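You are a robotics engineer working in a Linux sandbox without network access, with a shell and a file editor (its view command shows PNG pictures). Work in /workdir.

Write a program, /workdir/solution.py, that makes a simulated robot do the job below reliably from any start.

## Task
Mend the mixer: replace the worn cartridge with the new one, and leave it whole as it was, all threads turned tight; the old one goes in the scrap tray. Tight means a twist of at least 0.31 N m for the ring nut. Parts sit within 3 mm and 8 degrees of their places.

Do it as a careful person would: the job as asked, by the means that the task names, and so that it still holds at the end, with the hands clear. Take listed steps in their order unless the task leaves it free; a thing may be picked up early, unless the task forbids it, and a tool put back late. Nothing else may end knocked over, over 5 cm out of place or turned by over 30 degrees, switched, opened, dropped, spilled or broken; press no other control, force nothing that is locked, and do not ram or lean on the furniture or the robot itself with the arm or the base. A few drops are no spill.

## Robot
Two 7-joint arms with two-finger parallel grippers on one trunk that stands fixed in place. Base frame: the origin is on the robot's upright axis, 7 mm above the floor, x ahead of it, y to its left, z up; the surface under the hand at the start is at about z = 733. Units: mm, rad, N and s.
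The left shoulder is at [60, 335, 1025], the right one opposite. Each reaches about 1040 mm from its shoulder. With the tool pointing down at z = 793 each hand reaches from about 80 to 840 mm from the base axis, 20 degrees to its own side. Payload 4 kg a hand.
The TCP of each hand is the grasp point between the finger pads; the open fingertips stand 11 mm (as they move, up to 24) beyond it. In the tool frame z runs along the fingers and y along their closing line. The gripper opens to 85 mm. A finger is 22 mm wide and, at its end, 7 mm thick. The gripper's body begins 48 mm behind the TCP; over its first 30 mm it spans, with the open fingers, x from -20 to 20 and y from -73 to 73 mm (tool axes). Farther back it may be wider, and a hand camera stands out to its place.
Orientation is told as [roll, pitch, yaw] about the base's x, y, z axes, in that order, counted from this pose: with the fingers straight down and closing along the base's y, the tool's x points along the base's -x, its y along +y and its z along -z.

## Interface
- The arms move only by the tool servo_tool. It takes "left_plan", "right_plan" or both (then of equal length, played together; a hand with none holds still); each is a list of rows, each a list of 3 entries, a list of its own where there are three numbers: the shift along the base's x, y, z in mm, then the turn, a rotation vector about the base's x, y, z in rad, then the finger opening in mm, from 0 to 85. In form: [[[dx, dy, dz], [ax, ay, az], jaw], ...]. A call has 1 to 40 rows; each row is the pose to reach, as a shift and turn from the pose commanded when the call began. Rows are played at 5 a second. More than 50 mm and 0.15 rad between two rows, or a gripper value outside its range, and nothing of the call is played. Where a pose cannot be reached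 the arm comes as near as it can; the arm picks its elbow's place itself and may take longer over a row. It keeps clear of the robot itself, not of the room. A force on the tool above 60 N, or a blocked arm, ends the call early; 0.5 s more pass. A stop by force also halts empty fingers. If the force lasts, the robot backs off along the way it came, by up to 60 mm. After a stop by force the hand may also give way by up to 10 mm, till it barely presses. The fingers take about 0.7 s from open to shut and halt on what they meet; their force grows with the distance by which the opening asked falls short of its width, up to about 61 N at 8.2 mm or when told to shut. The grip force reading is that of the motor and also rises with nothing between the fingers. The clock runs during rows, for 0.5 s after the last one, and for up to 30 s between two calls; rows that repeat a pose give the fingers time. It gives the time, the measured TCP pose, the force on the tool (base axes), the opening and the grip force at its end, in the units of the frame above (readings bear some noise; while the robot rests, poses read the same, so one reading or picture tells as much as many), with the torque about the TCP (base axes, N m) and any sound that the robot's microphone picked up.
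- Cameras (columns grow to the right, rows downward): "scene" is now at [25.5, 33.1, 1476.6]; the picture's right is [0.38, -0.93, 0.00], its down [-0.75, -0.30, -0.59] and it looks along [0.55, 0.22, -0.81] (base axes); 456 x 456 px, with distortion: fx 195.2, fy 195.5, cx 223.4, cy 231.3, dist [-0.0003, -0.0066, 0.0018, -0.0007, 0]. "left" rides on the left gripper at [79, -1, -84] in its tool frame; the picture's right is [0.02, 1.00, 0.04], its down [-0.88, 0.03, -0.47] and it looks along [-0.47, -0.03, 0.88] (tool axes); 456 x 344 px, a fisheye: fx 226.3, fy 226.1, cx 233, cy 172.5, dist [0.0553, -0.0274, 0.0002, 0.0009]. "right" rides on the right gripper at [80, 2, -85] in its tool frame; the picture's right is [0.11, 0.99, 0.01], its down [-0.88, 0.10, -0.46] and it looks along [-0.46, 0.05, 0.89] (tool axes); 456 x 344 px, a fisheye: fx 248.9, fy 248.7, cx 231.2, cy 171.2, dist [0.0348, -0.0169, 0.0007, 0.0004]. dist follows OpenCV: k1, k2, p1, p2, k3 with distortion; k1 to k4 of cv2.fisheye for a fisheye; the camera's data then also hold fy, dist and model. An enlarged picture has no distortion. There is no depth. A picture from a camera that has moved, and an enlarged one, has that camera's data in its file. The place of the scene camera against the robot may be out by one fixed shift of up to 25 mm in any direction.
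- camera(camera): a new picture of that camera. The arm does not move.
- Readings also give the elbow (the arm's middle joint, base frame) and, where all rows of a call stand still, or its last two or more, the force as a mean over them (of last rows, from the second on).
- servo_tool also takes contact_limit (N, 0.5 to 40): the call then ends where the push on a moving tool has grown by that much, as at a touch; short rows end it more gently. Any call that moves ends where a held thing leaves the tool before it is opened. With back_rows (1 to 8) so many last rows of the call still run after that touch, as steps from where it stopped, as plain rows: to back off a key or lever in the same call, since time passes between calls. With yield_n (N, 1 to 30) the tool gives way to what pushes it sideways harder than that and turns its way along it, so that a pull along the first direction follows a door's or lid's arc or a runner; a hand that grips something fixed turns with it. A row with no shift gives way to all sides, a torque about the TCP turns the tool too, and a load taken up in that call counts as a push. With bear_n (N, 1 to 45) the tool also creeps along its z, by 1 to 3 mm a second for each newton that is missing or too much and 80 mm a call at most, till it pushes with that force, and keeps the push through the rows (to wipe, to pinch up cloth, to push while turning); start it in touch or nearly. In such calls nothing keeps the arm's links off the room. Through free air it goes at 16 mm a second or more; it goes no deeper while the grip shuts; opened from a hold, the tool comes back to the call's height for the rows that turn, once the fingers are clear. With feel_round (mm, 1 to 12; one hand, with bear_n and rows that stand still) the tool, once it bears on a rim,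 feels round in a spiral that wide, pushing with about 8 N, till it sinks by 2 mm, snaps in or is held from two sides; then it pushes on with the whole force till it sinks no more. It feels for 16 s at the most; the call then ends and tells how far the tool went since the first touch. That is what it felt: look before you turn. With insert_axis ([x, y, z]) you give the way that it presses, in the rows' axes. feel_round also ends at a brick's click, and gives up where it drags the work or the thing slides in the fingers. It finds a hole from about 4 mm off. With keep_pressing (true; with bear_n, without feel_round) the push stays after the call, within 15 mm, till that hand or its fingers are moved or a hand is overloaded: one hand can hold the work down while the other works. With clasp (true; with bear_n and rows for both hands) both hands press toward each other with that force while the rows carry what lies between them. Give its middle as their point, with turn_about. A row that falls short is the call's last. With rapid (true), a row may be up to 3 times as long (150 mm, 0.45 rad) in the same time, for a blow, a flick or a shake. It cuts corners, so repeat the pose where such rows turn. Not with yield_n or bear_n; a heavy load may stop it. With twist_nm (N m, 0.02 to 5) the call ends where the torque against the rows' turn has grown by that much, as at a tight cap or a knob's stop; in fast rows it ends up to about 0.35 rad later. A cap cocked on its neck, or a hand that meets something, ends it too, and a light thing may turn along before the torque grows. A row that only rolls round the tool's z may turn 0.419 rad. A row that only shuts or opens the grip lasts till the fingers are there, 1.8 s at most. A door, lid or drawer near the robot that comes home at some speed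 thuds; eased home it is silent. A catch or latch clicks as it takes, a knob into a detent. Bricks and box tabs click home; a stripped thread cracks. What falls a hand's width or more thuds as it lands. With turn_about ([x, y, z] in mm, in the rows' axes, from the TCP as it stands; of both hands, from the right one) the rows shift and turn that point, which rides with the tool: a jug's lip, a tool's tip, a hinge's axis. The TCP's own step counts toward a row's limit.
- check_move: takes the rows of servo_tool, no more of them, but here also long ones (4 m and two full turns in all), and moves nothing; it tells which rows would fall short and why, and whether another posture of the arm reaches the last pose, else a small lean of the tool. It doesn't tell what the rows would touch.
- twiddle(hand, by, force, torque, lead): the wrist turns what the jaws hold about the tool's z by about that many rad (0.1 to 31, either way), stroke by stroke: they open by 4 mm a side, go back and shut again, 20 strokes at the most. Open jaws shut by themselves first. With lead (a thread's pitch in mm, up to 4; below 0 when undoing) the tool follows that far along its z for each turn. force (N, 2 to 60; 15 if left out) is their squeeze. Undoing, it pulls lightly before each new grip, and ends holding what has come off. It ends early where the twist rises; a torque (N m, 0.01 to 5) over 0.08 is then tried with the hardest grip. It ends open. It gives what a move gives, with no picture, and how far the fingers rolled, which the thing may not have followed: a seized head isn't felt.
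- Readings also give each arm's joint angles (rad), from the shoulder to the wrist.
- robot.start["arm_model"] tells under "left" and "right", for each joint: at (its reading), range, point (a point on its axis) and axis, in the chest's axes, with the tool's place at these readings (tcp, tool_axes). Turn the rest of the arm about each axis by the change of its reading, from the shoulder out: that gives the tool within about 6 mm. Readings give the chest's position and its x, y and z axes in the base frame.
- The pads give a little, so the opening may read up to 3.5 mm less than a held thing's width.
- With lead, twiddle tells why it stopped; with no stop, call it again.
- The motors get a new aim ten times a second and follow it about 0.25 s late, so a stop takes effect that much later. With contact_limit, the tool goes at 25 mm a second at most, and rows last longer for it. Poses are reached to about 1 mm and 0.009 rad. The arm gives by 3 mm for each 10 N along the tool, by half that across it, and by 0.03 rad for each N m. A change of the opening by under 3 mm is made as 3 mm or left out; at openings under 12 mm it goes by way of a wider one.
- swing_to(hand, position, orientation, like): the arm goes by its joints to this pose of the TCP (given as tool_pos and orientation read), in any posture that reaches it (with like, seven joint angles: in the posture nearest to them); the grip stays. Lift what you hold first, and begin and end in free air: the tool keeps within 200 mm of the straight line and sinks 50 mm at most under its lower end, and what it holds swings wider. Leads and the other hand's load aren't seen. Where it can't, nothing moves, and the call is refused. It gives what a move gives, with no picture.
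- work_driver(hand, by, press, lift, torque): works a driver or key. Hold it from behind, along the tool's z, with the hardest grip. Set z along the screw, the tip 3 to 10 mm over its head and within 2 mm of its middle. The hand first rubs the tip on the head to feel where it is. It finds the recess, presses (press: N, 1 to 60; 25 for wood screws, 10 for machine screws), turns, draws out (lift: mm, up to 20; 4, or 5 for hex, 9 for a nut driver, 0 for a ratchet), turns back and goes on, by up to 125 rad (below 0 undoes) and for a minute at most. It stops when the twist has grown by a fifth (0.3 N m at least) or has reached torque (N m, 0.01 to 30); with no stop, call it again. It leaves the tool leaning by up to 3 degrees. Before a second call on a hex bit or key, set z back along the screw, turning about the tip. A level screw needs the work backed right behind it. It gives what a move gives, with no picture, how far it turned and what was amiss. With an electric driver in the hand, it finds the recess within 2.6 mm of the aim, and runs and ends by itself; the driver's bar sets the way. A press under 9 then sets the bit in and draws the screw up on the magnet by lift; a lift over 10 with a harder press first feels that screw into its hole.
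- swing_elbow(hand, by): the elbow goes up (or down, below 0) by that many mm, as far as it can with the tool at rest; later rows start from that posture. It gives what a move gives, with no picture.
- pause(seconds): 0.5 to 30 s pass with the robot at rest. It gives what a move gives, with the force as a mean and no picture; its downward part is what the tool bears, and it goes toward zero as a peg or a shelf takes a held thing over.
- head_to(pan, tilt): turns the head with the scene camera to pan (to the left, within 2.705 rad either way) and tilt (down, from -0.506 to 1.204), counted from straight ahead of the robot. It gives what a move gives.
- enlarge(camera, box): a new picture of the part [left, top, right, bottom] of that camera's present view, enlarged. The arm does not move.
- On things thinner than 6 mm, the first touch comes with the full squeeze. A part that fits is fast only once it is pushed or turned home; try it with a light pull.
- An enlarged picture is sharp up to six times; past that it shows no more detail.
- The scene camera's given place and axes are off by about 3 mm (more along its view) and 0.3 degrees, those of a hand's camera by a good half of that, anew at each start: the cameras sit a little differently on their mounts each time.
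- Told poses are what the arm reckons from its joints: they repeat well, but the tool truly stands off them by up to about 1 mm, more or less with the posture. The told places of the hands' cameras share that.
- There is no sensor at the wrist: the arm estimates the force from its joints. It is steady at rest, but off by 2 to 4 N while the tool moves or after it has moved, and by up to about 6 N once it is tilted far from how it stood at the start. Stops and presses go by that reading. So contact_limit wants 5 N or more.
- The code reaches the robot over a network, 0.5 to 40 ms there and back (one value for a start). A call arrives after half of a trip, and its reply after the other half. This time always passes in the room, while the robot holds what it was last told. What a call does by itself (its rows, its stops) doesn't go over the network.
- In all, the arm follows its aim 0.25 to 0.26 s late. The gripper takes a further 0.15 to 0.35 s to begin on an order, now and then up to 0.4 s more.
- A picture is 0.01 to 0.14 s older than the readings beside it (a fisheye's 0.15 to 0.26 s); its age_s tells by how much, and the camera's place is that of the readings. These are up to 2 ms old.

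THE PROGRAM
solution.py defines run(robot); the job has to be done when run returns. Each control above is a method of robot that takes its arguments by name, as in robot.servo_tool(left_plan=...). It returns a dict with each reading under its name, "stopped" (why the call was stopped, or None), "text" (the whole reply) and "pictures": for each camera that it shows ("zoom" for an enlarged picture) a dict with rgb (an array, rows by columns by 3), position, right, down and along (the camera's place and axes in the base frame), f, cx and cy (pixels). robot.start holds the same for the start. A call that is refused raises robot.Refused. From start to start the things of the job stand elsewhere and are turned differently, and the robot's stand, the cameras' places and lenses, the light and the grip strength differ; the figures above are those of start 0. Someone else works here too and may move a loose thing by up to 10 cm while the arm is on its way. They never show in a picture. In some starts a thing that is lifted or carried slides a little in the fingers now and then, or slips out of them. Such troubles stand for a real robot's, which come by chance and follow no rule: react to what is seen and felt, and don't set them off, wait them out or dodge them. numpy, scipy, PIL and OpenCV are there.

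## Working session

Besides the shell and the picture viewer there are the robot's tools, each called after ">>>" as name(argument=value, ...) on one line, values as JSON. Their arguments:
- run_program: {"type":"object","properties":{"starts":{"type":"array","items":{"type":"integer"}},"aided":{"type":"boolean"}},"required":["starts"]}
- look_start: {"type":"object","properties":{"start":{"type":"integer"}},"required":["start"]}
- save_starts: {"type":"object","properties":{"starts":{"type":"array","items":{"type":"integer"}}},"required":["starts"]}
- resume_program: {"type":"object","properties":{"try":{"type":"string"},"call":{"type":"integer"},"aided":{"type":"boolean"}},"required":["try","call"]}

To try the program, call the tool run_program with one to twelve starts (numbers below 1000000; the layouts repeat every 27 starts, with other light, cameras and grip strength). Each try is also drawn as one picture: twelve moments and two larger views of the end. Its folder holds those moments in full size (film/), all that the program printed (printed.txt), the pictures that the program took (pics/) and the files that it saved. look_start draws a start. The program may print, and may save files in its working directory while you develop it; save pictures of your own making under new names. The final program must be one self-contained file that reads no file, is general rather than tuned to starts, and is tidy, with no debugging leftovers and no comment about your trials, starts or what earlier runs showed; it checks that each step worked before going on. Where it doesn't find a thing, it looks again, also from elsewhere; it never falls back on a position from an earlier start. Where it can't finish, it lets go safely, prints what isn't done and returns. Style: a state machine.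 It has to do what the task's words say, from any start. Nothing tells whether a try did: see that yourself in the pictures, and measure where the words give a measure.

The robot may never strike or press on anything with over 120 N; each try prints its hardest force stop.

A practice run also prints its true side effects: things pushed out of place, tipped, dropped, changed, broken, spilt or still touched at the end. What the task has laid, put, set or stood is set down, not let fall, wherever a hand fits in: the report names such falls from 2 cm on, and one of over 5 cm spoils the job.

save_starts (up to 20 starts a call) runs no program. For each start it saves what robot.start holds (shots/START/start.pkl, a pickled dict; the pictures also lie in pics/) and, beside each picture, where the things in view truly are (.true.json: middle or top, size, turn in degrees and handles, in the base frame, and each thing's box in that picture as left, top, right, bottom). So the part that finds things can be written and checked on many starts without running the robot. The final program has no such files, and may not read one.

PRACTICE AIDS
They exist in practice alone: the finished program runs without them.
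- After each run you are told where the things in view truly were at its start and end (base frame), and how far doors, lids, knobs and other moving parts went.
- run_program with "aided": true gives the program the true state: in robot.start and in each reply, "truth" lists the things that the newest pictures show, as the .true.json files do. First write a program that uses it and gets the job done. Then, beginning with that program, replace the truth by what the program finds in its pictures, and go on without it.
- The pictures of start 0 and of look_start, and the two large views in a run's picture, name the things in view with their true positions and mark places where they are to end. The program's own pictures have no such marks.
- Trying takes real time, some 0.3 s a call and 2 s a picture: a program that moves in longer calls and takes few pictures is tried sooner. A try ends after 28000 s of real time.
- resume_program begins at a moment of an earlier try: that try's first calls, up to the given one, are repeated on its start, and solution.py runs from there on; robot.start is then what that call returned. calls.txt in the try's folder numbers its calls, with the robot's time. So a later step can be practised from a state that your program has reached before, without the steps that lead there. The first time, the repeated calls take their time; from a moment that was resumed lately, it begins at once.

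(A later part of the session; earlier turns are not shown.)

```bash
cd /workdir && cat dev/src/a_*.py dev/src/b_*.py dev/src/c_*.py
```

```text
"""Replace the worn cartridge of a mixer tap.

A state machine takes off the lever, stop ring, dome and ring nut, puts the worn cartridge
in the scrap tray, fits the new one and builds the mixer up again. Things are located by
fitting their shapes to the edges in the hand cameras' pictures, and every step is checked
by sight or by feel. Units are mm, rad, N and N m; a pose is a 4 x 4 matrix.
"""
import math
from collections import deque
from dataclasses import dataclass, replace
from enum import Enum, auto
from functools import cached_property, lru_cache
from operator import itemgetter

import cv2
import numpy as np
from scipy import ndimage
from scipy.spatial.transform import Rotation

UP = np.array([0.0, 0.0, 1.0])
TURNS = np.arange(-11, 13) * math.pi / 12
first = itemgetter(0)


class Setback(Exception):
    """A step did not work; it is worth looking again and retrying."""


# ---------------------------------------------------------------- poses

def frame(axes=np.eye(3), origin=(0, 0, 0)):
    pose = np.eye(4)
    pose[:3, :3], pose[:3, 3] = axes, origin
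    return pose


def shift(x=0.0, y=0.0, z=0.0):
    return frame(origin=(x, y, z))


def turn(x=0.0, y=0.0, z=0.0):
    return frame(Rotation.from_rotvec([x, y, z]).as_matrix())


def inv(pose):
    return np.linalg.inv(pose)


def apply(pose, points):
    return np.asarray(points, float) @ pose[:3, :3].T + pose[:3, 3]


def norm(vectors):
    return np.linalg.norm(vectors, axis=-1)


def unit(vectors):
    return vectors / (norm(vectors)[..., None] + 1e-12)


def wrap(angle):
    return (angle + math.pi) % math.tau - math.pi


def turn_between(a, b):
    """Rotation vector, in base axes, that takes pose a's axes to pose b's."""
    return Rotation.from_matrix(b[:3, :3] @ a[:3, :3].T).as_rotvec()


def between(a, b, share):
    """The pose that share of the straight way from a to b."""
    axes = (turn(*turn_between(a, b) * share) @ a)[:3, :3]
    return frame(axes, a[:3, 3] + (b[:3, 3] - a[:3, 3]) * share)


def apart(a, b):
    """Distance and angle between two poses."""
    return norm(a[:3, 3] - b[:3, 3]), norm(turn_between(a, b))


def close(a, b, distance, angle):
    return norm(a[:3, 3] - b[:3, 3]) < distance and norm(turn_between(a, b)) < angle


def heading(pose):
    """How far a pose is turned about the vertical, judged by its y axis."""
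    return math.atan2(-pose[0, 1], pose[1, 1])


def upright(position, yaw=0.0):
    return shift(*position) @ turn(z=yaw)


def turn_about(centre, angle):
    """The motion that turns things about the vertical through the centre."""
    return upright(centre, angle) @ shift(*-centre)


def tilt(pose):
    return math.acos(np.clip(pose[2, 2], -1, 1))


def tool_pose(position, yaw=0.0, lean=0.0):
    """Fingers down; at yaw 0 the camera is on the robot's side, and lean points them away."""
    return upright(position, yaw) @ turn(y=math.pi - lean)


def grid(*axes):
    return np.stack(np.meshgrid(*axes, indexing="ij"), -1).reshape(-1, len(axes))


def around(reach, step):
    return np.arange(-round(reach / step), round(reach / step) + 1) * step


def circle(radius, z, count):
    angle = (np.arange(count) + 0.5) * math.tau / count
    return np.stack([radius * np.cos(angle), radius * np.sin(angle), np.full(count, z)], -1)


# ---------------------------------------------------------------- pictures

class View:
    """A picture with its camera's place and lens."""

    BINS = 12

    def __init__(self, picture, correction=np.eye(4), screens=()):
        self.rgb = np.asarray(picture["rgb"], np.float32)
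        self.size = np.array(self.rgb.shape[1::-1])
        axes = np.column_stack([picture[key] for key in ("right", "down", "along")])
        self.pose = frame(axes, picture["position"]) @ correction
        self.focal = np.array([picture["f"], picture.get("fy", picture["f"])])
        self.centre = np.array([picture["cx"], picture["cy"]])
        self.dist, self.fisheye = picture.get("dist"), picture.get("model") == "fisheye"
        self.screens = list(screens)        # bodies that ride with the camera and hide things

    @property
    def eye(self):
        return self.pose[:3, 3]

    def project(self, points, pose=None):
        x, y, z = np.moveaxis(apply(inv(self.pose if pose is None else pose), points), -1, 0)
        k = self.dist
        if self.fisheye:
            r = np.hypot(x, y) + 1e-9
            t = np.minimum(np.arctan2(r, z), 1.4)
            gain = t * (1 + k[0] * t**2 + k[1] * t**4 + k[2] * t**6 + k[3] * t**8) / r
            u, v = x * gain, y * gain
        else:
            u, v = x / np.maximum(z, 1), y / np.maximum(z, 1)
            if k is not None:
                r2 = np.minimum(u * u + v * v, 4)
                gain = 1 + k[0] * r2 + k[1] * r2**2 + k[4] * r2**3 + 2 * k[2] * v + 2 * k[3] * u
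                u, v = u * gain + k[3] * r2, v * gain + k[2] * r2
        return np.stack([u, v], -1) * self.focal + self.centre

    def on_level(self, pixels, z):
        """Where the rays through these pixels of a wide view meet the level z."""
        flat = np.ascontiguousarray((pixels - self.centre) / self.focal)
        flat = cv2.fisheye.undistortPoints(flat[None], np.eye(3), np.array(self.dist, float))[0]
        rays = np.column_stack([flat, np.ones(len(flat))]) @ self.pose[:3, :3].T
        return self.eye + rays * ((z - self.eye[2]) / np.minimum(rays[:, 2:], -0.01))

    def shows(self, pixels, border=3):
        return np.all((pixels >= border) & (pixels < self.size - 1 - border), -1)

    def lookup(self, pixels):
        """Row and column indices of the nearest pixels."""
        index = np.clip(np.rint(pixels), 0, self.size - 1).astype(int)
        return index[..., 1], index[..., 0]

    def pixels_per_mm(self, point):
        return self.focal[0] / norm(point - self.eye)

    def sample(self, mask, points):
        """Which points are in view and fall on the mask."""
        pixels = self.project(points)
        return mask[self.lookup(pixels)] & self.shows(pixels)

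    def cover(self, bodies=()):
        """Mask of the pixels that the hand and these bodies take up."""
        mask = np.zeros(self.rgb.shape[:2], np.uint8)
        for body in [*self.screens, *bodies]:
            for piece in body.pieces():
                pixels = np.rint(self.project(piece.skin())).astype(np.int32)
                cv2.fillConvexPoly(mask, cv2.convexHull(pixels), 1)
        return ndimage.binary_dilation(mask, iterations=2)

    @cached_property
    def tones(self):
        """Red, green and blue as shares of the table's colour, which fills most of a wide view."""
        smooth = cv2.GaussianBlur(self.rgb, (0, 0), 1.0) + 3
        width, height = self.size
        middle = smooth[:height // 2, width // 5:-width // 5].reshape(-1, 3)
        table = np.median(middle[middle.sum(1) > 0.7 * np.median(middle.sum(1))], 0)
        return np.moveaxis(smooth / table, -1, 0)

    @cached_property
    def bare(self):
        """Mask of the bare table: the largest stretch of its colour that no edge crosses."""
        plain = (self.tones.min(0) > 0.5) & (self.tones.max(0) < 1.2 * self.tones.min(0))
        place, _, nearest = self.edges
        plain[self.lookup(place[np.unique(nearest)])] = False
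        label, _ = ndimage.label(ndimage.distance_transform_edt(plain) > 7)
        largest = np.argmax(np.bincount(label.ravel(), minlength=2)[1:]) + 1
        return ndimage.distance_transform_edt(label != largest) < 7

    @cached_property
    def edges(self):
        """Sub-pixel place and weight of the edge pixels, and per direction the nearest one."""
        red, green, blue = np.moveaxis(self.rgb, -1, 0)
        planes = [cv2.GaussianBlur((red + green + blue) / 3, (0, 0), 1.3),
                  cv2.GaussianBlur((red - green) / 2.5, (0, 0), 1.8),
                  cv2.GaussianBlur((red + green - 2 * blue) / 4.5, (0, 0), 1.8)]
        gx = np.array([cv2.Sobel(plane, -1, 1, 0, scale=1 / 8) for plane in planes])
        gy = np.array([cv2.Sobel(plane, -1, 0, 1, scale=1 / 8) for plane in planes])
        xx, yy, xy = (gx * gx).sum(0), (gy * gy).sum(0), (gx * gy).sum(0)
        strength, angle = np.sqrt(xx + yy), 0.5 * np.arctan2(2 * xy, xx - yy)
        normal = np.dstack([np.cos(angle), np.sin(angle)])
        pixels = np.dstack(np.meshgrid(*map(np.arange, self.size))).astype(np.float32)
        ahead, behind = (cv2.remap(strength, pixels + side * normal, None, cv2.INTER_LINEAR)
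                         for side in (1, -1))
        floor = max(2.6 * np.median(strength), 0.6)
        ridge = (strength > floor) & (strength >= ahead) & (strength > behind)
        _, label, stats, _ = cv2.connectedComponentsWithStats(ridge.astype(np.uint8))
        ridge &= stats[label, cv2.CC_STAT_AREA] >= 8
        offset = 0.5 * (ahead - behind) / np.maximum(2 * strength - ahead - behind, 1e-6)
        place = pixels + normal * np.clip(offset, -0.5, 0.5)[..., None]
        nearest = []
        for k in range(self.BINS):
            alike = ridge & (np.abs(np.sin(angle - k * math.pi / self.BINS)) < 0.33)
            alike[0, 0] = True
            _, rank = cv2.distanceTransformWithLabels(
                (~alike).astype(np.uint8), cv2.DIST_L2, 5, labelType=cv2.DIST_LABEL_PIXEL)
            nearest.append(np.flatnonzero(alike).astype(np.int32)[rank - 1])
        weight = np.clip(strength / (4 * floor), 0.4, 1)
        return place.reshape(-1, 2), weight.ravel(), np.array(nearest)

    def match(self, pixels, normals):
        """The way from each pixel to the nearest edge with that normal, and the edge's weight."""
        place, weight, nearest = self.edges
        angle = np.arctan2(normals[..., 1], normals[..., 0])
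        direction = np.rint(angle * self.BINS / math.pi).astype(int) % self.BINS
        index = nearest[(direction, *self.lookup(pixels))]
        return place[index] - pixels, weight[index] * self.shows(pixels)


# ---------------------------------------------------------------- shapes

class Lathe:
    """A solid of revolution about z, given by its (radius, height) section.

    The section's last corner lies on the axis or deep inside, and shows no rim.
    """

    CELL, PAD = 0.125, 2.0

    def __init__(self, *section):
        self.section = np.array(section, float)

    @cached_property
    def field(self):
        low = self.section.min(0) - self.PAD
        cells = np.ceil((self.section.max(0) + self.PAD - low) / self.CELL).astype(int)
        corners = self.section - [self.PAD, 0] * (self.section[:, :1] == 0)
        inside = np.zeros(cells[::-1], np.uint8)
        cv2.fillPoly(inside, [np.rint((corners - low) / self.CELL).astype(np.int32)], 1)
        signed = ndimage.distance_transform_edt(1 - inside) - ndimage.distance_transform_edt(inside)
        return low, signed.T * self.CELL

    def distance(self, points):
        low, signed = self.field
        r = (np.hypot(points[..., 0], points[..., 1]) - low[0]) / self.CELL
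        z = (points[..., 2] - low[1]) / self.CELL
        i, j = np.clip(r, 0, signed.shape[0] - 1), np.clip(z, 0, signed.shape[1] - 1)
        beyond = np.hypot(r - i, z - j) * self.CELL
        return signed[(i + 0.5).astype(int), (j + 0.5).astype(int)] + beyond

    def edges(self, eye):
        """Points and tangents of the rims, and of the side lines as they appear from the eye."""
        for r, z in filter(first, self.section[:-1]):
            points = circle(r, z, int(12 + 2 * r))
            yield points, np.cross(UP, points) / r
        for (r0, z0), (r1, z1) in zip(self.section, self.section[1:]):
            if z1 - z0 > 3 and np.hypot(*eye[:2]) > r0 + 1:
                half = math.acos(r0 / np.hypot(*eye[:2]))
                for angle in math.atan2(eye[1], eye[0]) + np.array([-half, half]):
                    out = np.array([math.cos(angle), math.sin(angle), 0])
                    yield line(r0 * out + z0 * UP, r1 * out + z1 * UP)


class Prism:
    """A convex outline (anticlockwise) drawn out from low to high along one axis."""

    def __init__(self, outline, low, high, axis=2, sharp=True):
        self.outline, self.low, self.high = np.array(outline, float), low, high
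        self.axes = np.roll(np.eye(3), 2 - axis, 0)
        self.sharp = sharp

    def distance(self, points):
        u, v, w = np.moveaxis(points @ self.axes.T, -1, 0)
        result = np.maximum(self.low - w, w - self.high)
        for a, b in zip(self.outline, np.roll(self.outline, -1, 0)):
            along = unit(b - a)
            result = np.maximum(result, (u - a[0]) * along[1] - (v - a[1]) * along[0])
        return result

    def edges(self, eye):
        following = np.roll(self.outline, -1, 0)
        (du, dv), (u, v) = (following - self.outline).T, (self.axes[:2] @ eye - self.outline).T
        facing = u * dv > v * du
        for a, b, grazed in zip(self.outline, following, facing != np.roll(facing, 1)):
            for w in (self.low, self.high):
                yield line(np.append(a, w) @ self.axes, np.append(b, w) @ self.axes)
            if self.sharp or grazed:
                yield line(np.append(a, self.low) @ self.axes, np.append(a, self.high) @ self.axes)


class Spot:
    """A round mark on a level face."""

    def __init__(self, x, y, z, radius):
        self.centre, self.radius = np.array([x, y, z]), radius

    def distance(self, points):
        return norm(points - self.centre)

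    def edges(self, eye):
        rim = circle(1, 0, 20)
        yield self.centre + self.radius * rim, np.cross(UP, rim)


def line(a, b):
    count = max(int(1.8 * math.sqrt(norm(b - a)) - 1), 0)
    points = a + np.outer((np.arange(count) + 0.5) / max(count, 1), b - a)
    return points, np.tile(unit(b - a), (count, 1))


def box(x, y, z):
    return Prism([(x[0], y[0]), (x[1], y[0]), (x[1], y[1]), (x[0], y[1])], *z)


def bar(x, y, z, radius):
    """A box whose edges along x are rounded."""
    rim = circle(radius, 0, 12)[:, :2]
    centres = np.where(rim > 0, np.array([y[1], z[1]]) - radius, np.array([y[0], z[0]]) + radius)
    return Prism(centres + rim, *x, axis=0, sharp=False)


class Body:
    """A shape (a list of the pieces above) at a pose and a size."""

    def __init__(self, shape, pose, size=1.0):
        self.shape, self.pose, self.size = shape, pose, size

    def moved(self, motion):
        return Body(self.shape, motion @ self.pose, self.size)

    def pieces(self):
        return [Body([piece], self.pose, self.size) for piece in self.shape]

    def distance(self, points):
        local = apply(inv(self.pose), points) / self.size
        return np.min([piece.distance(local) for piece in self.shape], 0) * self.size

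    def edges(self, eye):
        eye = apply(inv(self.pose), eye) / self.size
        points, tangents = zip(*(edge for piece in self.shape for edge in piece.edges(eye)))
        return (apply(self.pose, np.concatenate(points) * self.size),
                np.concatenate(tangents) @ self.pose[:3, :3].T)

    def skin(self):
        return self.edges(self.pose[:3, 3])[0]


def in_sight(points, eye, bodies):
    """Which points can be seen from the eye, by marching along their rays."""
    rays, length = unit(eye - points), norm(eye - points)
    gone, seen = np.full(len(points), 0.7), np.ones(len(points), bool)
    live = np.arange(len(points))
    while len(live) and bodies:
        at = points[live] + rays[live] * gone[live, None]
        free = np.min([body.distance(at) for body in bodies], 0)
        seen[live] = free > -0.2
        gone[live] += np.maximum(free, 0.7 + 0.04 * gone[live])
        live = live[seen[live] & (gone[live] < length[live])]
    return seen


# ---------------------------------------------------------------- fitting shapes to pictures

class Outline:
    """The edges that some bodies show in some views, as one rigid thing with its own frame."""

    def __init__(self, views, bodies, pose, others=()):
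        self.pose, self.samples = pose, []
        for view in views:
            points, tangents = map(np.concatenate, zip(*(b.edges(view.eye) for b in bodies)))
            keep = view.shows(view.project(points))
            keep[keep] = in_sight(points[keep], view.eye, [*bodies, *others, *view.screens])
            points, tangents = points[keep], tangents[keep]
            along = view.project(points + 0.1 * tangents) - view.project(points)
            scale = view.pixels_per_mm(points)
            keep = norm(along) > 0.025 * scale
            if keep.any():
                self.samples.append((view, apply(inv(pose), points[keep]),
                                     unit(along[keep] @ [[0, -1], [1, 0]]), np.median(scale)))
        self.count = sum(len(sample[1]) for sample in self.samples)

    def support(self, tolerance=0.5, moves=np.eye(4)[None]):
        """For each move in the own frame, the share of the outline that lies on picture edges."""
        total = np.zeros(len(moves))
        poses = self.pose @ moves
        for view, points, normals, scale in self.samples:
            moved = points @ poses[:, :3, :3].transpose(0, 2, 1) + poses[:, None, :3, 3]
            pixels = view.project(moved)
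            way, weight = view.match(pixels, np.broadcast_to(normals, pixels.shape))
            near = 1 - (norm(way) / max(tolerance * scale, 1.8))**2
            total += (np.sqrt(weight) * np.maximum(near, 0)).sum(1)
        return total / max(self.count, 30)

    def best_move(self, tolerance, moves):
        """The highest support among these moves, and the move that has it."""
        supports = np.concatenate([self.support(tolerance, batch) for batch
                                   in np.array_split(moves, len(moves) // 100 + 1)])
        return supports.max(), moves[supports.argmax()]

    def settle(self, spread, tolerances, prior):
        """Least-squares shift and turn onto the edges, drawn gently toward the prior."""
        step = np.zeros(6)
        for tolerance in tolerances:
            matrix, vector = np.eye(6), (prior - step) / np.maximum(spread, 1e-9)
            for view, points, normals, scale in self.samples:
                local = apply(step_pose(step), points)
                pixels = view.project(apply(self.pose, local))
                way, weight = view.match(pixels, normals)
                limit = max(tolerance * scale, 2.0)
                weight = weight * (np.maximum(1 - (norm(way) / limit)**2, 0) / limit)**2
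                motions = ([np.broadcast_to(axis, local.shape) for axis in np.eye(3)]
                           + [np.cross(axis, local - step[:3]) for axis in np.eye(3)])
                nudged = view.project(apply(self.pose, local + 1e-3 * np.array(motions)))
                slope = ((nudged - pixels) * normals).sum(-1) * 1e3 * spread[:, None]
                matrix += (slope * weight) @ slope.T
                vector += (slope * weight) @ (way * normals).sum(-1)
            step += np.linalg.solve(matrix, vector) * spread
        return step


def step_pose(step):
    return shift(*step[:3]) @ turn(*step[3:])


def moves(x=(0,), y=(0,), z=(0,), pitch=(0,), yaw=(0,)):
    """Every combination of these shifts and turns, as poses."""
    values = grid(x, y, z, pitch, yaw)
    poses = np.tile(np.eye(4), (len(values), 1, 1))
    poses[:, :3, :3] = Rotation.from_euler("yz", values[:, 3:]).as_matrix()
    poses[:, :3, 3] = values[:, :3]
    return poses


def sightwise(view, pivot, reach):
    """Moves within this reach: close together across the line of sight, wide apart along it."""
    poses = moves(around(reach, 1.2), around(reach, 1.2), around(min(reach, 12), 4))
    eye = apply(inv(pivot), view.eye)
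    poses[:, :2, 3] += poses[:, 2:3, 3] * eye[:2] / eye[2]
    return poses


class Fit:
    """The motion that lays some bodies onto the edges in the views, and how well it does.

    It starts from the best of the moves in search. The spread tells how far each of the
    three shifts and three turns may then be off; 0 fixes it. Both count in the pivot's frame.
    """

    def __init__(self, views, bodies, pivot, spread, search=None, catch=1.5, others=()):
        def outline_at(pose):
            return Outline(views, [body.moved(pose @ inv(pivot)) for body in bodies], pose, others)

        outline, gone = outline_at(pivot), np.zeros(6)
        if search is not None:
            outline = outline_at(pivot @ outline.best_move(catch, search)[1])
        for tolerances in (np.geomspace(catch, 0.8, 8), np.geomspace(0.8, 0.4, 5)):
            step = outline.settle(np.array(spread, float), tolerances, -gone)
            outline, gone = outline_at(outline.pose @ step_pose(step)), gone + step
        self.motion, self.support = outline.pose @ inv(pivot), outline.support()[0]


def best_turn(views, body, others=(), tolerance=0.6):
    """The body's pose, turned about its axis to where its unround pieces fit the views best."""
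    def evidence(pose):
        round_piece, *rest = Body(body.shape, pose, body.size).pieces()
        outline = Outline(views, rest, pose, [round_piece, *others])
        support, nudge = outline.best_move(tolerance, nudges)
        return support * max(outline.count, 30) - 0.3 * outline.count, pose @ nudge

    nudges = moves(yaw=around(0.1, 0.01))
    turns = [body.pose @ turn(z=angle) for angle in np.arange(0, math.tau, 0.2)]
    return max(map(evidence, turns), key=first)[1]
```

```bash
cd /workdir && cat dev/src/d_*.py dev/src/e_*.py
```

```text
# ---------------------------------------------------------------- the things

# Each shape stands on z = 0 with its round piece first; keys point along x, spout and handle
# against it. The true size differs by some percent and is measured.
MIXER = [
    Lathe((0, 3.3), (28.8, 3.3), (28.8, 10.4), (25.7, 10.4), (25.7, 94.6), (25.1, 95.2),
          (20, 95.2), (20, 103.8), (19.1, 104.7), (18.2, 104.7), (17.3, 103.8), (17.3, 71.2),
          (0, 71.2)),
    box((-59, 59), (-47.4, 47.4), (0, 3.2)),
    bar((-119.7, -20), (-17.1, 17.1), (50, 71), 6)]
CARTRIDGE = [
    Lathe((0, 0), (15.4, 0), (16.7, 1.3), (16.7, 33.9), (16.1, 34.5), (11.45, 34.5),
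          (11.45, 45.9), (10.45, 46.9), (8.6, 46.9), (8.6, 53.6), (7.6, 54.6), (0, 54.6)),
    box((-4.35, 4.35), (-4.35, 4.35), (54.6, 70.4)),
    box((15, 19.4), (-2.5, 2.5), (1.9, 32.6))]
NUT = [Lathe((20.05, 1), (21, 0), (22.25, 0), (22.8, 1), (22.15, 14.2), (12.25, 14.2),
             (12.25, 9.8), (20.05, 9.8))]
DOME = [Lathe((24.15, 0), (25.75, 0), (25.75, 16.3), (22.9, 20.8), (15.2, 20.8), (15.2, 16.3),
              (24.15, 15.5))]
RING = [Lathe((9.9, 0), (13.9, 0), (13.9, 8.25), (9.9, 8.25), (9, 7.3), (9, 0.9), (9.9, 0))]
LEVER = [
    Lathe((23, 0), (25.7, 0), (25.7, 27.3), (22.95, 30.6), (0, 30.6), (0, 20), (23, 20)),
    bar((-86.7, -22), (-11.3, 11.3), (23.4, 29.1), 1.7),
    Spot(-13.3, 3.8, 30.6, 2.4), Spot(-13.3, -3.8, 30.6, 2.4)]


def tray_shape(length, width, height=30, wall=7):
    x, y = length / 2, width / 2
    return [box((-x, x), (-y, y), (0, 4)),
            box((-x, wall - x), (-y, y), (0, height)), box((x - wall, x), (-y, y), (0, height)),
            box((-x, x), (-y, wall - y), (0, height)), box((-x, x), (y - wall, y), (0, height))]


def is_black(red, green, blue):
    return np.maximum(red, green) < 0.42


def is_red(red, green, blue):
    return (red > 1.45 * green) & (red > 1.5 * blue) & (red > 0.3)


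def is_brass(red, green, blue):
    return (green > 1.6 * blue) & (red < 1.8 * green)


def is_blue(red, green, blue):
    return (blue > 1.8 * red) & (blue > 1.3 * green) & (blue > 0.4)


def is_tan(red, green, blue):
    return (1.15 * blue < red) & (red < np.minimum(2 * blue, 1.4 * green)) & (abs(green - 0.55) < 0.3)


FALLEN = 0.8                        # the tilt beyond which a part no longer counts as standing


class Place(Enum):
    MIXER = "on the mixer"
    TABLE = "on the table"
    TRAY = "in the scrap tray"
    HAND = "in the hand"
    UNKNOWN = "not found"


@dataclass(eq=False)
class Part:
    name: str
    shape: list
    colour: object
    seat: float                     # height of its underside on the mixer
    hold: float                     # height over its underside at which it is gripped
    waist: float                    # its width there
    foot: float                     # height over its underside at which it is gripped if fallen
    lift: float                     # the rise that takes it clear of the mixer
    snug: float                     # the last stretch to its seat, over which it may resist
    tug: float                      # the pull that may be needed to get it off
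    push: float = 12.0              # the push with which it is put on
    sag: float = 0.0                # its tilt on the mixer
    place: Place = Place.MIXER
    pose: object = None

    @property
    def keyed(self):
        return len(self.shape) > 1

    @property
    def radius(self):
        return self.shape[0].section[:, 0].max()

    @property
    def middle(self):
        return self.shape[0].section[:, 1].max() / 2

    @property
    def fallen(self):
        return self.pose is not None and tilt(self.pose) > FALLEN

    @property
    def width(self):
        return 2 * self.radius if self.fallen else self.waist


# ---------------------------------------------------------------- the hand

PAD_CORNER = 4.8


def fingertip(gap):
    """How far the fingertips stand beyond the TCP at this opening."""
    return math.sqrt(57.15**2 - (gap / 2 - 5.3)**2) - 32.2


def pad_shape(gap):
    tip, face = fingertip(gap), gap / 2 + 0.27
    corner = [(tip - PAD_CORNER * (1 - math.sin(a)), PAD_CORNER * (1 - math.cos(a)) - 11)
              for a in np.linspace(0, math.pi / 2, 5)]
    side = [(tip - 37.5, -11), *corner]
    outline = side + [(z, -x) for z, x in reversed(side)]
    return [Prism(outline, *sorted([sign * (face + inner), sign * (face + outer)]), 1, False)
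            for sign in (-1, 1) for inner, outer in ((0, 1.57), (1.57, 6.62))]


@lru_cache(maxsize=None)
def gripper_shape(gap):
    tip, face = fingertip(gap), gap / 2
    shape = [box((-20, 20), (-45, 45), (-105, -48))]
    for sign in (-1, 1):
        for half, across, along in (
                (11, (face, face + 7), (tip - 38, tip)),
                (11, (face + 7, face + 14), (tip - 43, tip - 7)),
                (20, (face, face + 31), (-60, tip - 41)),
                (20, (20, 65 + gap / 8), (-98, -55))):
            shape.append(box((-half, half), sorted(sign * np.array(across)), along))
    return shape


@lru_cache(maxsize=None)
def hand_skin(gap):
    """Points on the gripper, wrist and camera, in the tool's frame."""
    rest = [Lathe((0, -200), (46, -200), (46, -150), (40, -100), (0, -100)),
            box((-53, -30), (-15, 15), (-127, -85)), box((66, 101), (-14, 14), (-121, -80)),
            box((35, 80), (-46, 46), (-175, -140))]
    return Body(gripper_shape(gap) + rest, np.eye(4)).skin()[::2]


class Arm:
    """One arm with its gripper and camera."""

    WRIST = 309.5                   # from the TCP back to the wrist
    REACH = 728.0                   # from the shoulder to the wrist
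    SPIN = 2.45                     # of the hand, either way from where its camera faces outward
    TOUCH = 6.0

    def __init__(self, robot, side):
        self.robot, self.side = robot, side
        self.outward = 1 if side == "left" else -1
        self.shoulder = np.array([60.0, 330.0 * self.outward, 1025.0])
        self.jaw = 85.0
        self.idle_twists = deque(maxlen=12)
        self.heard = ""
        self.read(robot.start)
        self.aim = self.pose
        self.lens = View(robot.start["pictures"][side])
        self.mount = inv(self.pose) @ self.lens.pose
        self.correction = np.eye(4)
        self.resting = False
        self.refused = []           # goals that the arm turned out not to reach

    def read(self, reply):
        axes = Rotation.from_euler("xyz", reply[f"{self.side}_orientation"]).as_matrix()
        self.pose = frame(axes, reply[f"{self.side}_tool_pos"]) @ turn(y=math.pi)
        self.gap = min(reply[f"{self.side}_finger_gap"], 85.0)
        self.force = reply[f"{self.side}_wrist_force"]
        self.heard += str(reply.get("heard", ""))
        twist = reply[f"{self.side}_torque"][2]
        if self.jaw > 0:
            self.idle_twists.append(twist)
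        self.twist = twist - np.mean(self.idle_twists)

    # where the hand can be

    def to_wrist(self, pose):
        return pose[:3, 3] - self.WRIST * pose[:3, 2] - self.shoulder

    def bearing(self, pose):
        x, y, _ = self.to_wrist(pose)
        return math.atan2(y, x)

    def spin(self, pose):
        return wrap(heading(pose) - self.bearing(pose) - math.pi)

    def reaches(self, pose):
        wrist = self.to_wrist(pose)
        return (norm(wrist) <= self.REACH and norm(wrist[:2]) > 280
                and abs(self.spin(pose)) <= self.SPIN
                and not any(close(pose, goal, 30, 0.2) for goal in self.refused))

    def strength(self, pose):
        """The upward pull that the shoulder's motor has left over from the arm's own weight."""
        out = norm(pose[:2, 3] - self.shoulder[:2])
        return (37500 - 28 * norm(self.to_wrist(pose)[:2])) / out - 13.5

    def drawn_in(self, pose):
        """The pose, moved level toward the shoulder as far as the arm's length demands."""
        x, y, z = self.to_wrist(pose)
        share = min(math.sqrt(max(self.REACH**2 - z**2, 0)) / math.hypot(x, y) - 1, 0)
        return shift(x * share, y * share) @ pose

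    def route(self, goal, height):
        """Corners of the way up to that height, across, and down to the goal."""
        start, end = (self.drawn_in(shift(z=height - pose[2, 3]) @ pose)
                      for pose in (self.aim, goal))
        swing = self.spin(end) + self.bearing(end) - self.spin(start) - self.bearing(start)
        halfway = tool_pose((start[:3, 3] + end[:3, 3]) / 2, heading(start) + swing / 2)
        return [start, self.drawn_in(halfway), end, goal] if abs(swing) > 2.6 else [start, end, goal]

    # moving

    def row(self, pose):
        return [(pose[:3, 3] - self.aim[:3, 3]).tolist(), turn_between(self.aim, pose).tolist(),
                float(self.jaw)]

    def servo(self, rows, goal, **options):
        """Plays the rows, which end at the goal. Returns why they stopped early, or None."""
        reply = self.robot.servo_tool(**{f"{self.side}_plan": rows}, **options)
        self.read(reply)
        self.aim = self.pose if reply["stopped"] else goal
        return reply["stopped"]

    def slide(self, goal, step, **options):
        """Goes straight to the goal at an even pace, for moves in touch with something."""
        distance, angle = apart(self.aim, goal)
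        count = min(math.ceil(max(distance / step, angle / 0.1, 1)), 40)
        rows = [self.row(between(self.aim, goal, (k + 1) / count)) for k in range(count)]
        return self.servo(rows, goal, **options)

    def move(self, goal):
        """Goes straight to the goal through free air, easing in and out."""
        distance, angle = apart(self.aim, goal)
        count = min(math.ceil(max(distance / 26, math.sqrt(distance) / 2, angle / 0.095, 1)), 39)
        shares = np.minimum(np.arange(1, count + 2) / count, 1)
        rows = [self.row(between(self.aim, goal, s * s * (3 - 2 * s))) for s in shares]
        stopped = self.servo(rows, goal)
        distance, angle = apart(self.pose, goal)
        # The commanded pose is not told; it is the mean about which the measured ones scatter.
        self.aim = between(self.aim, self.pose, 0.5 if distance < 1.5 else 1)
        if stopped or distance > 8 or angle > 0.08:
            raise Setback(stopped or "the hand fell short of its goal")

    def can_follow(self, corners):
        rows = [self.row(between(a, b, share)) for a, b in zip([self.aim, *corners], corners)
                for share in np.linspace(0.2, 1, 5)]
        for before, row in zip(rows, rows[1:]):
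            if norm(np.subtract(row[1], before[1])) > math.pi:      # past half a turn
                row[1] = (row[1] - math.tau * unit(np.array(row[1]))).tolist()
        return "fall short" not in self.robot.check_move(**{f"{self.side}_plan": rows})["text"]

    def revolve(self, centre, angle, rise=0.0, step=0.14, rest=0, **options):
        """Turns the hand about the vertical through the centre."""
        count = math.ceil(abs(angle) / step)
        shares = np.minimum(np.arange(1, count + rest + 1) / count, 1).tolist()
        rows = [[[0, 0, rise * s], [0, 0, angle * s], float(self.jaw)] for s in shares]
        goal = shift(z=rise) @ turn_about(centre, angle) @ self.aim
        return self.servo(rows, goal, turn_about=(centre - self.aim[:3, 3]).tolist(), **options)

    def set_jaw(self, opening):
        self.jaw = min(opening, 85.0)
        self.servo([self.row(self.aim)] * 2, self.aim)

    def lower_elbow(self):
        """With the elbow out to the side, less of a pull falls on the shoulder's motor."""
        self.read(self.robot.swing_elbow(hand=self.side, by=-70))

    def bear_down(self, force, floor):
        """Pushes down step by step, giving way sideways, up to that force, height or a snap."""
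        for _ in range(30):
            x, y, z = self.force
            if z > force or self.pose[2, 3] < floor or "snap" in self.heard:
                break
            goal = shift(0.2 * x, 0.2 * y, -min(5, 1 + 0.6 * (force - z))) @ self.aim
            if self.servo([self.row(between(self.aim, goal, s)) for s in (0.5, 1, 1)], goal):
                break
        self.slide(frame(self.aim[:3, :3], self.pose[:3, 3]), 8)

    def swing(self, goal, **options):
        """Goes to the goal by the joints, high above the table."""
        angles = Rotation.from_matrix((goal @ turn(y=math.pi))[:3, :3]).as_euler("xyz")
        self.read(self.robot.swing_to(hand=self.side, position=goal[:3, 3].tolist(),
                                      orientation=angles.tolist(), **options))
        self.aim, self.resting = self.pose, False

    def rest(self):
        """Swings to the arm's own side, with the elbow up."""
        bearing = 0.5 * self.outward
        position = self.shoulder + [430 * math.cos(bearing), 430 * math.sin(bearing), 75]
        spin = math.copysign(1.7, self.spin(self.pose))
        self.swing(tool_pose(position, bearing + math.pi + spin),
                   like=[-0.5, 0.3, 0, 1.4, 0, 1.5, -spin * self.outward])
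        self.resting = True

    # looking

    def screens(self):
        return [Body(gripper_shape(round(self.gap)), self.pose)]

    def view(self):
        picture = self.robot.camera(camera=self.side)["pictures"][self.side]
        return View(picture, self.correction, self.screens())

    def zoom(self, point, radius):
        camera = self.pose @ self.mount @ self.correction
        half = int(np.clip(self.lens.focal[0] * radius / norm(point - camera[:3, 3]), 38, 170))
        x, y = np.clip(self.lens.project(point, camera), half, self.lens.size - half).astype(int)
        reply = self.robot.enlarge(
            camera=self.side, box=[int(x - half), int(y - half), int(x + half), int(y + half)])
        return View(reply["pictures"]["zoom"], self.correction, self.screens())

    def calibrate(self):
        """Corrects the camera's given place by where it sees the open finger pads."""
        views = [self.zoom(apply(self.pose, (3, y, -6)), 27) for y in (-44, 44)]
        for view in views:
            view.screens = []
        camera = views[0].pose
        fit = Fit(views, [Body(pad_shape(85), self.pose)], frame(self.pose[:3, :3], camera[:3, 3]),
                  [3, 3, 3, 0.003, 0.003, 0.003], moves(around(6, 1), around(5, 1), around(7, 1)))
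        if fit.support > 0.5:
            self.correction = self.correction @ inv(camera) @ inv(fit.motion) @ camera
```

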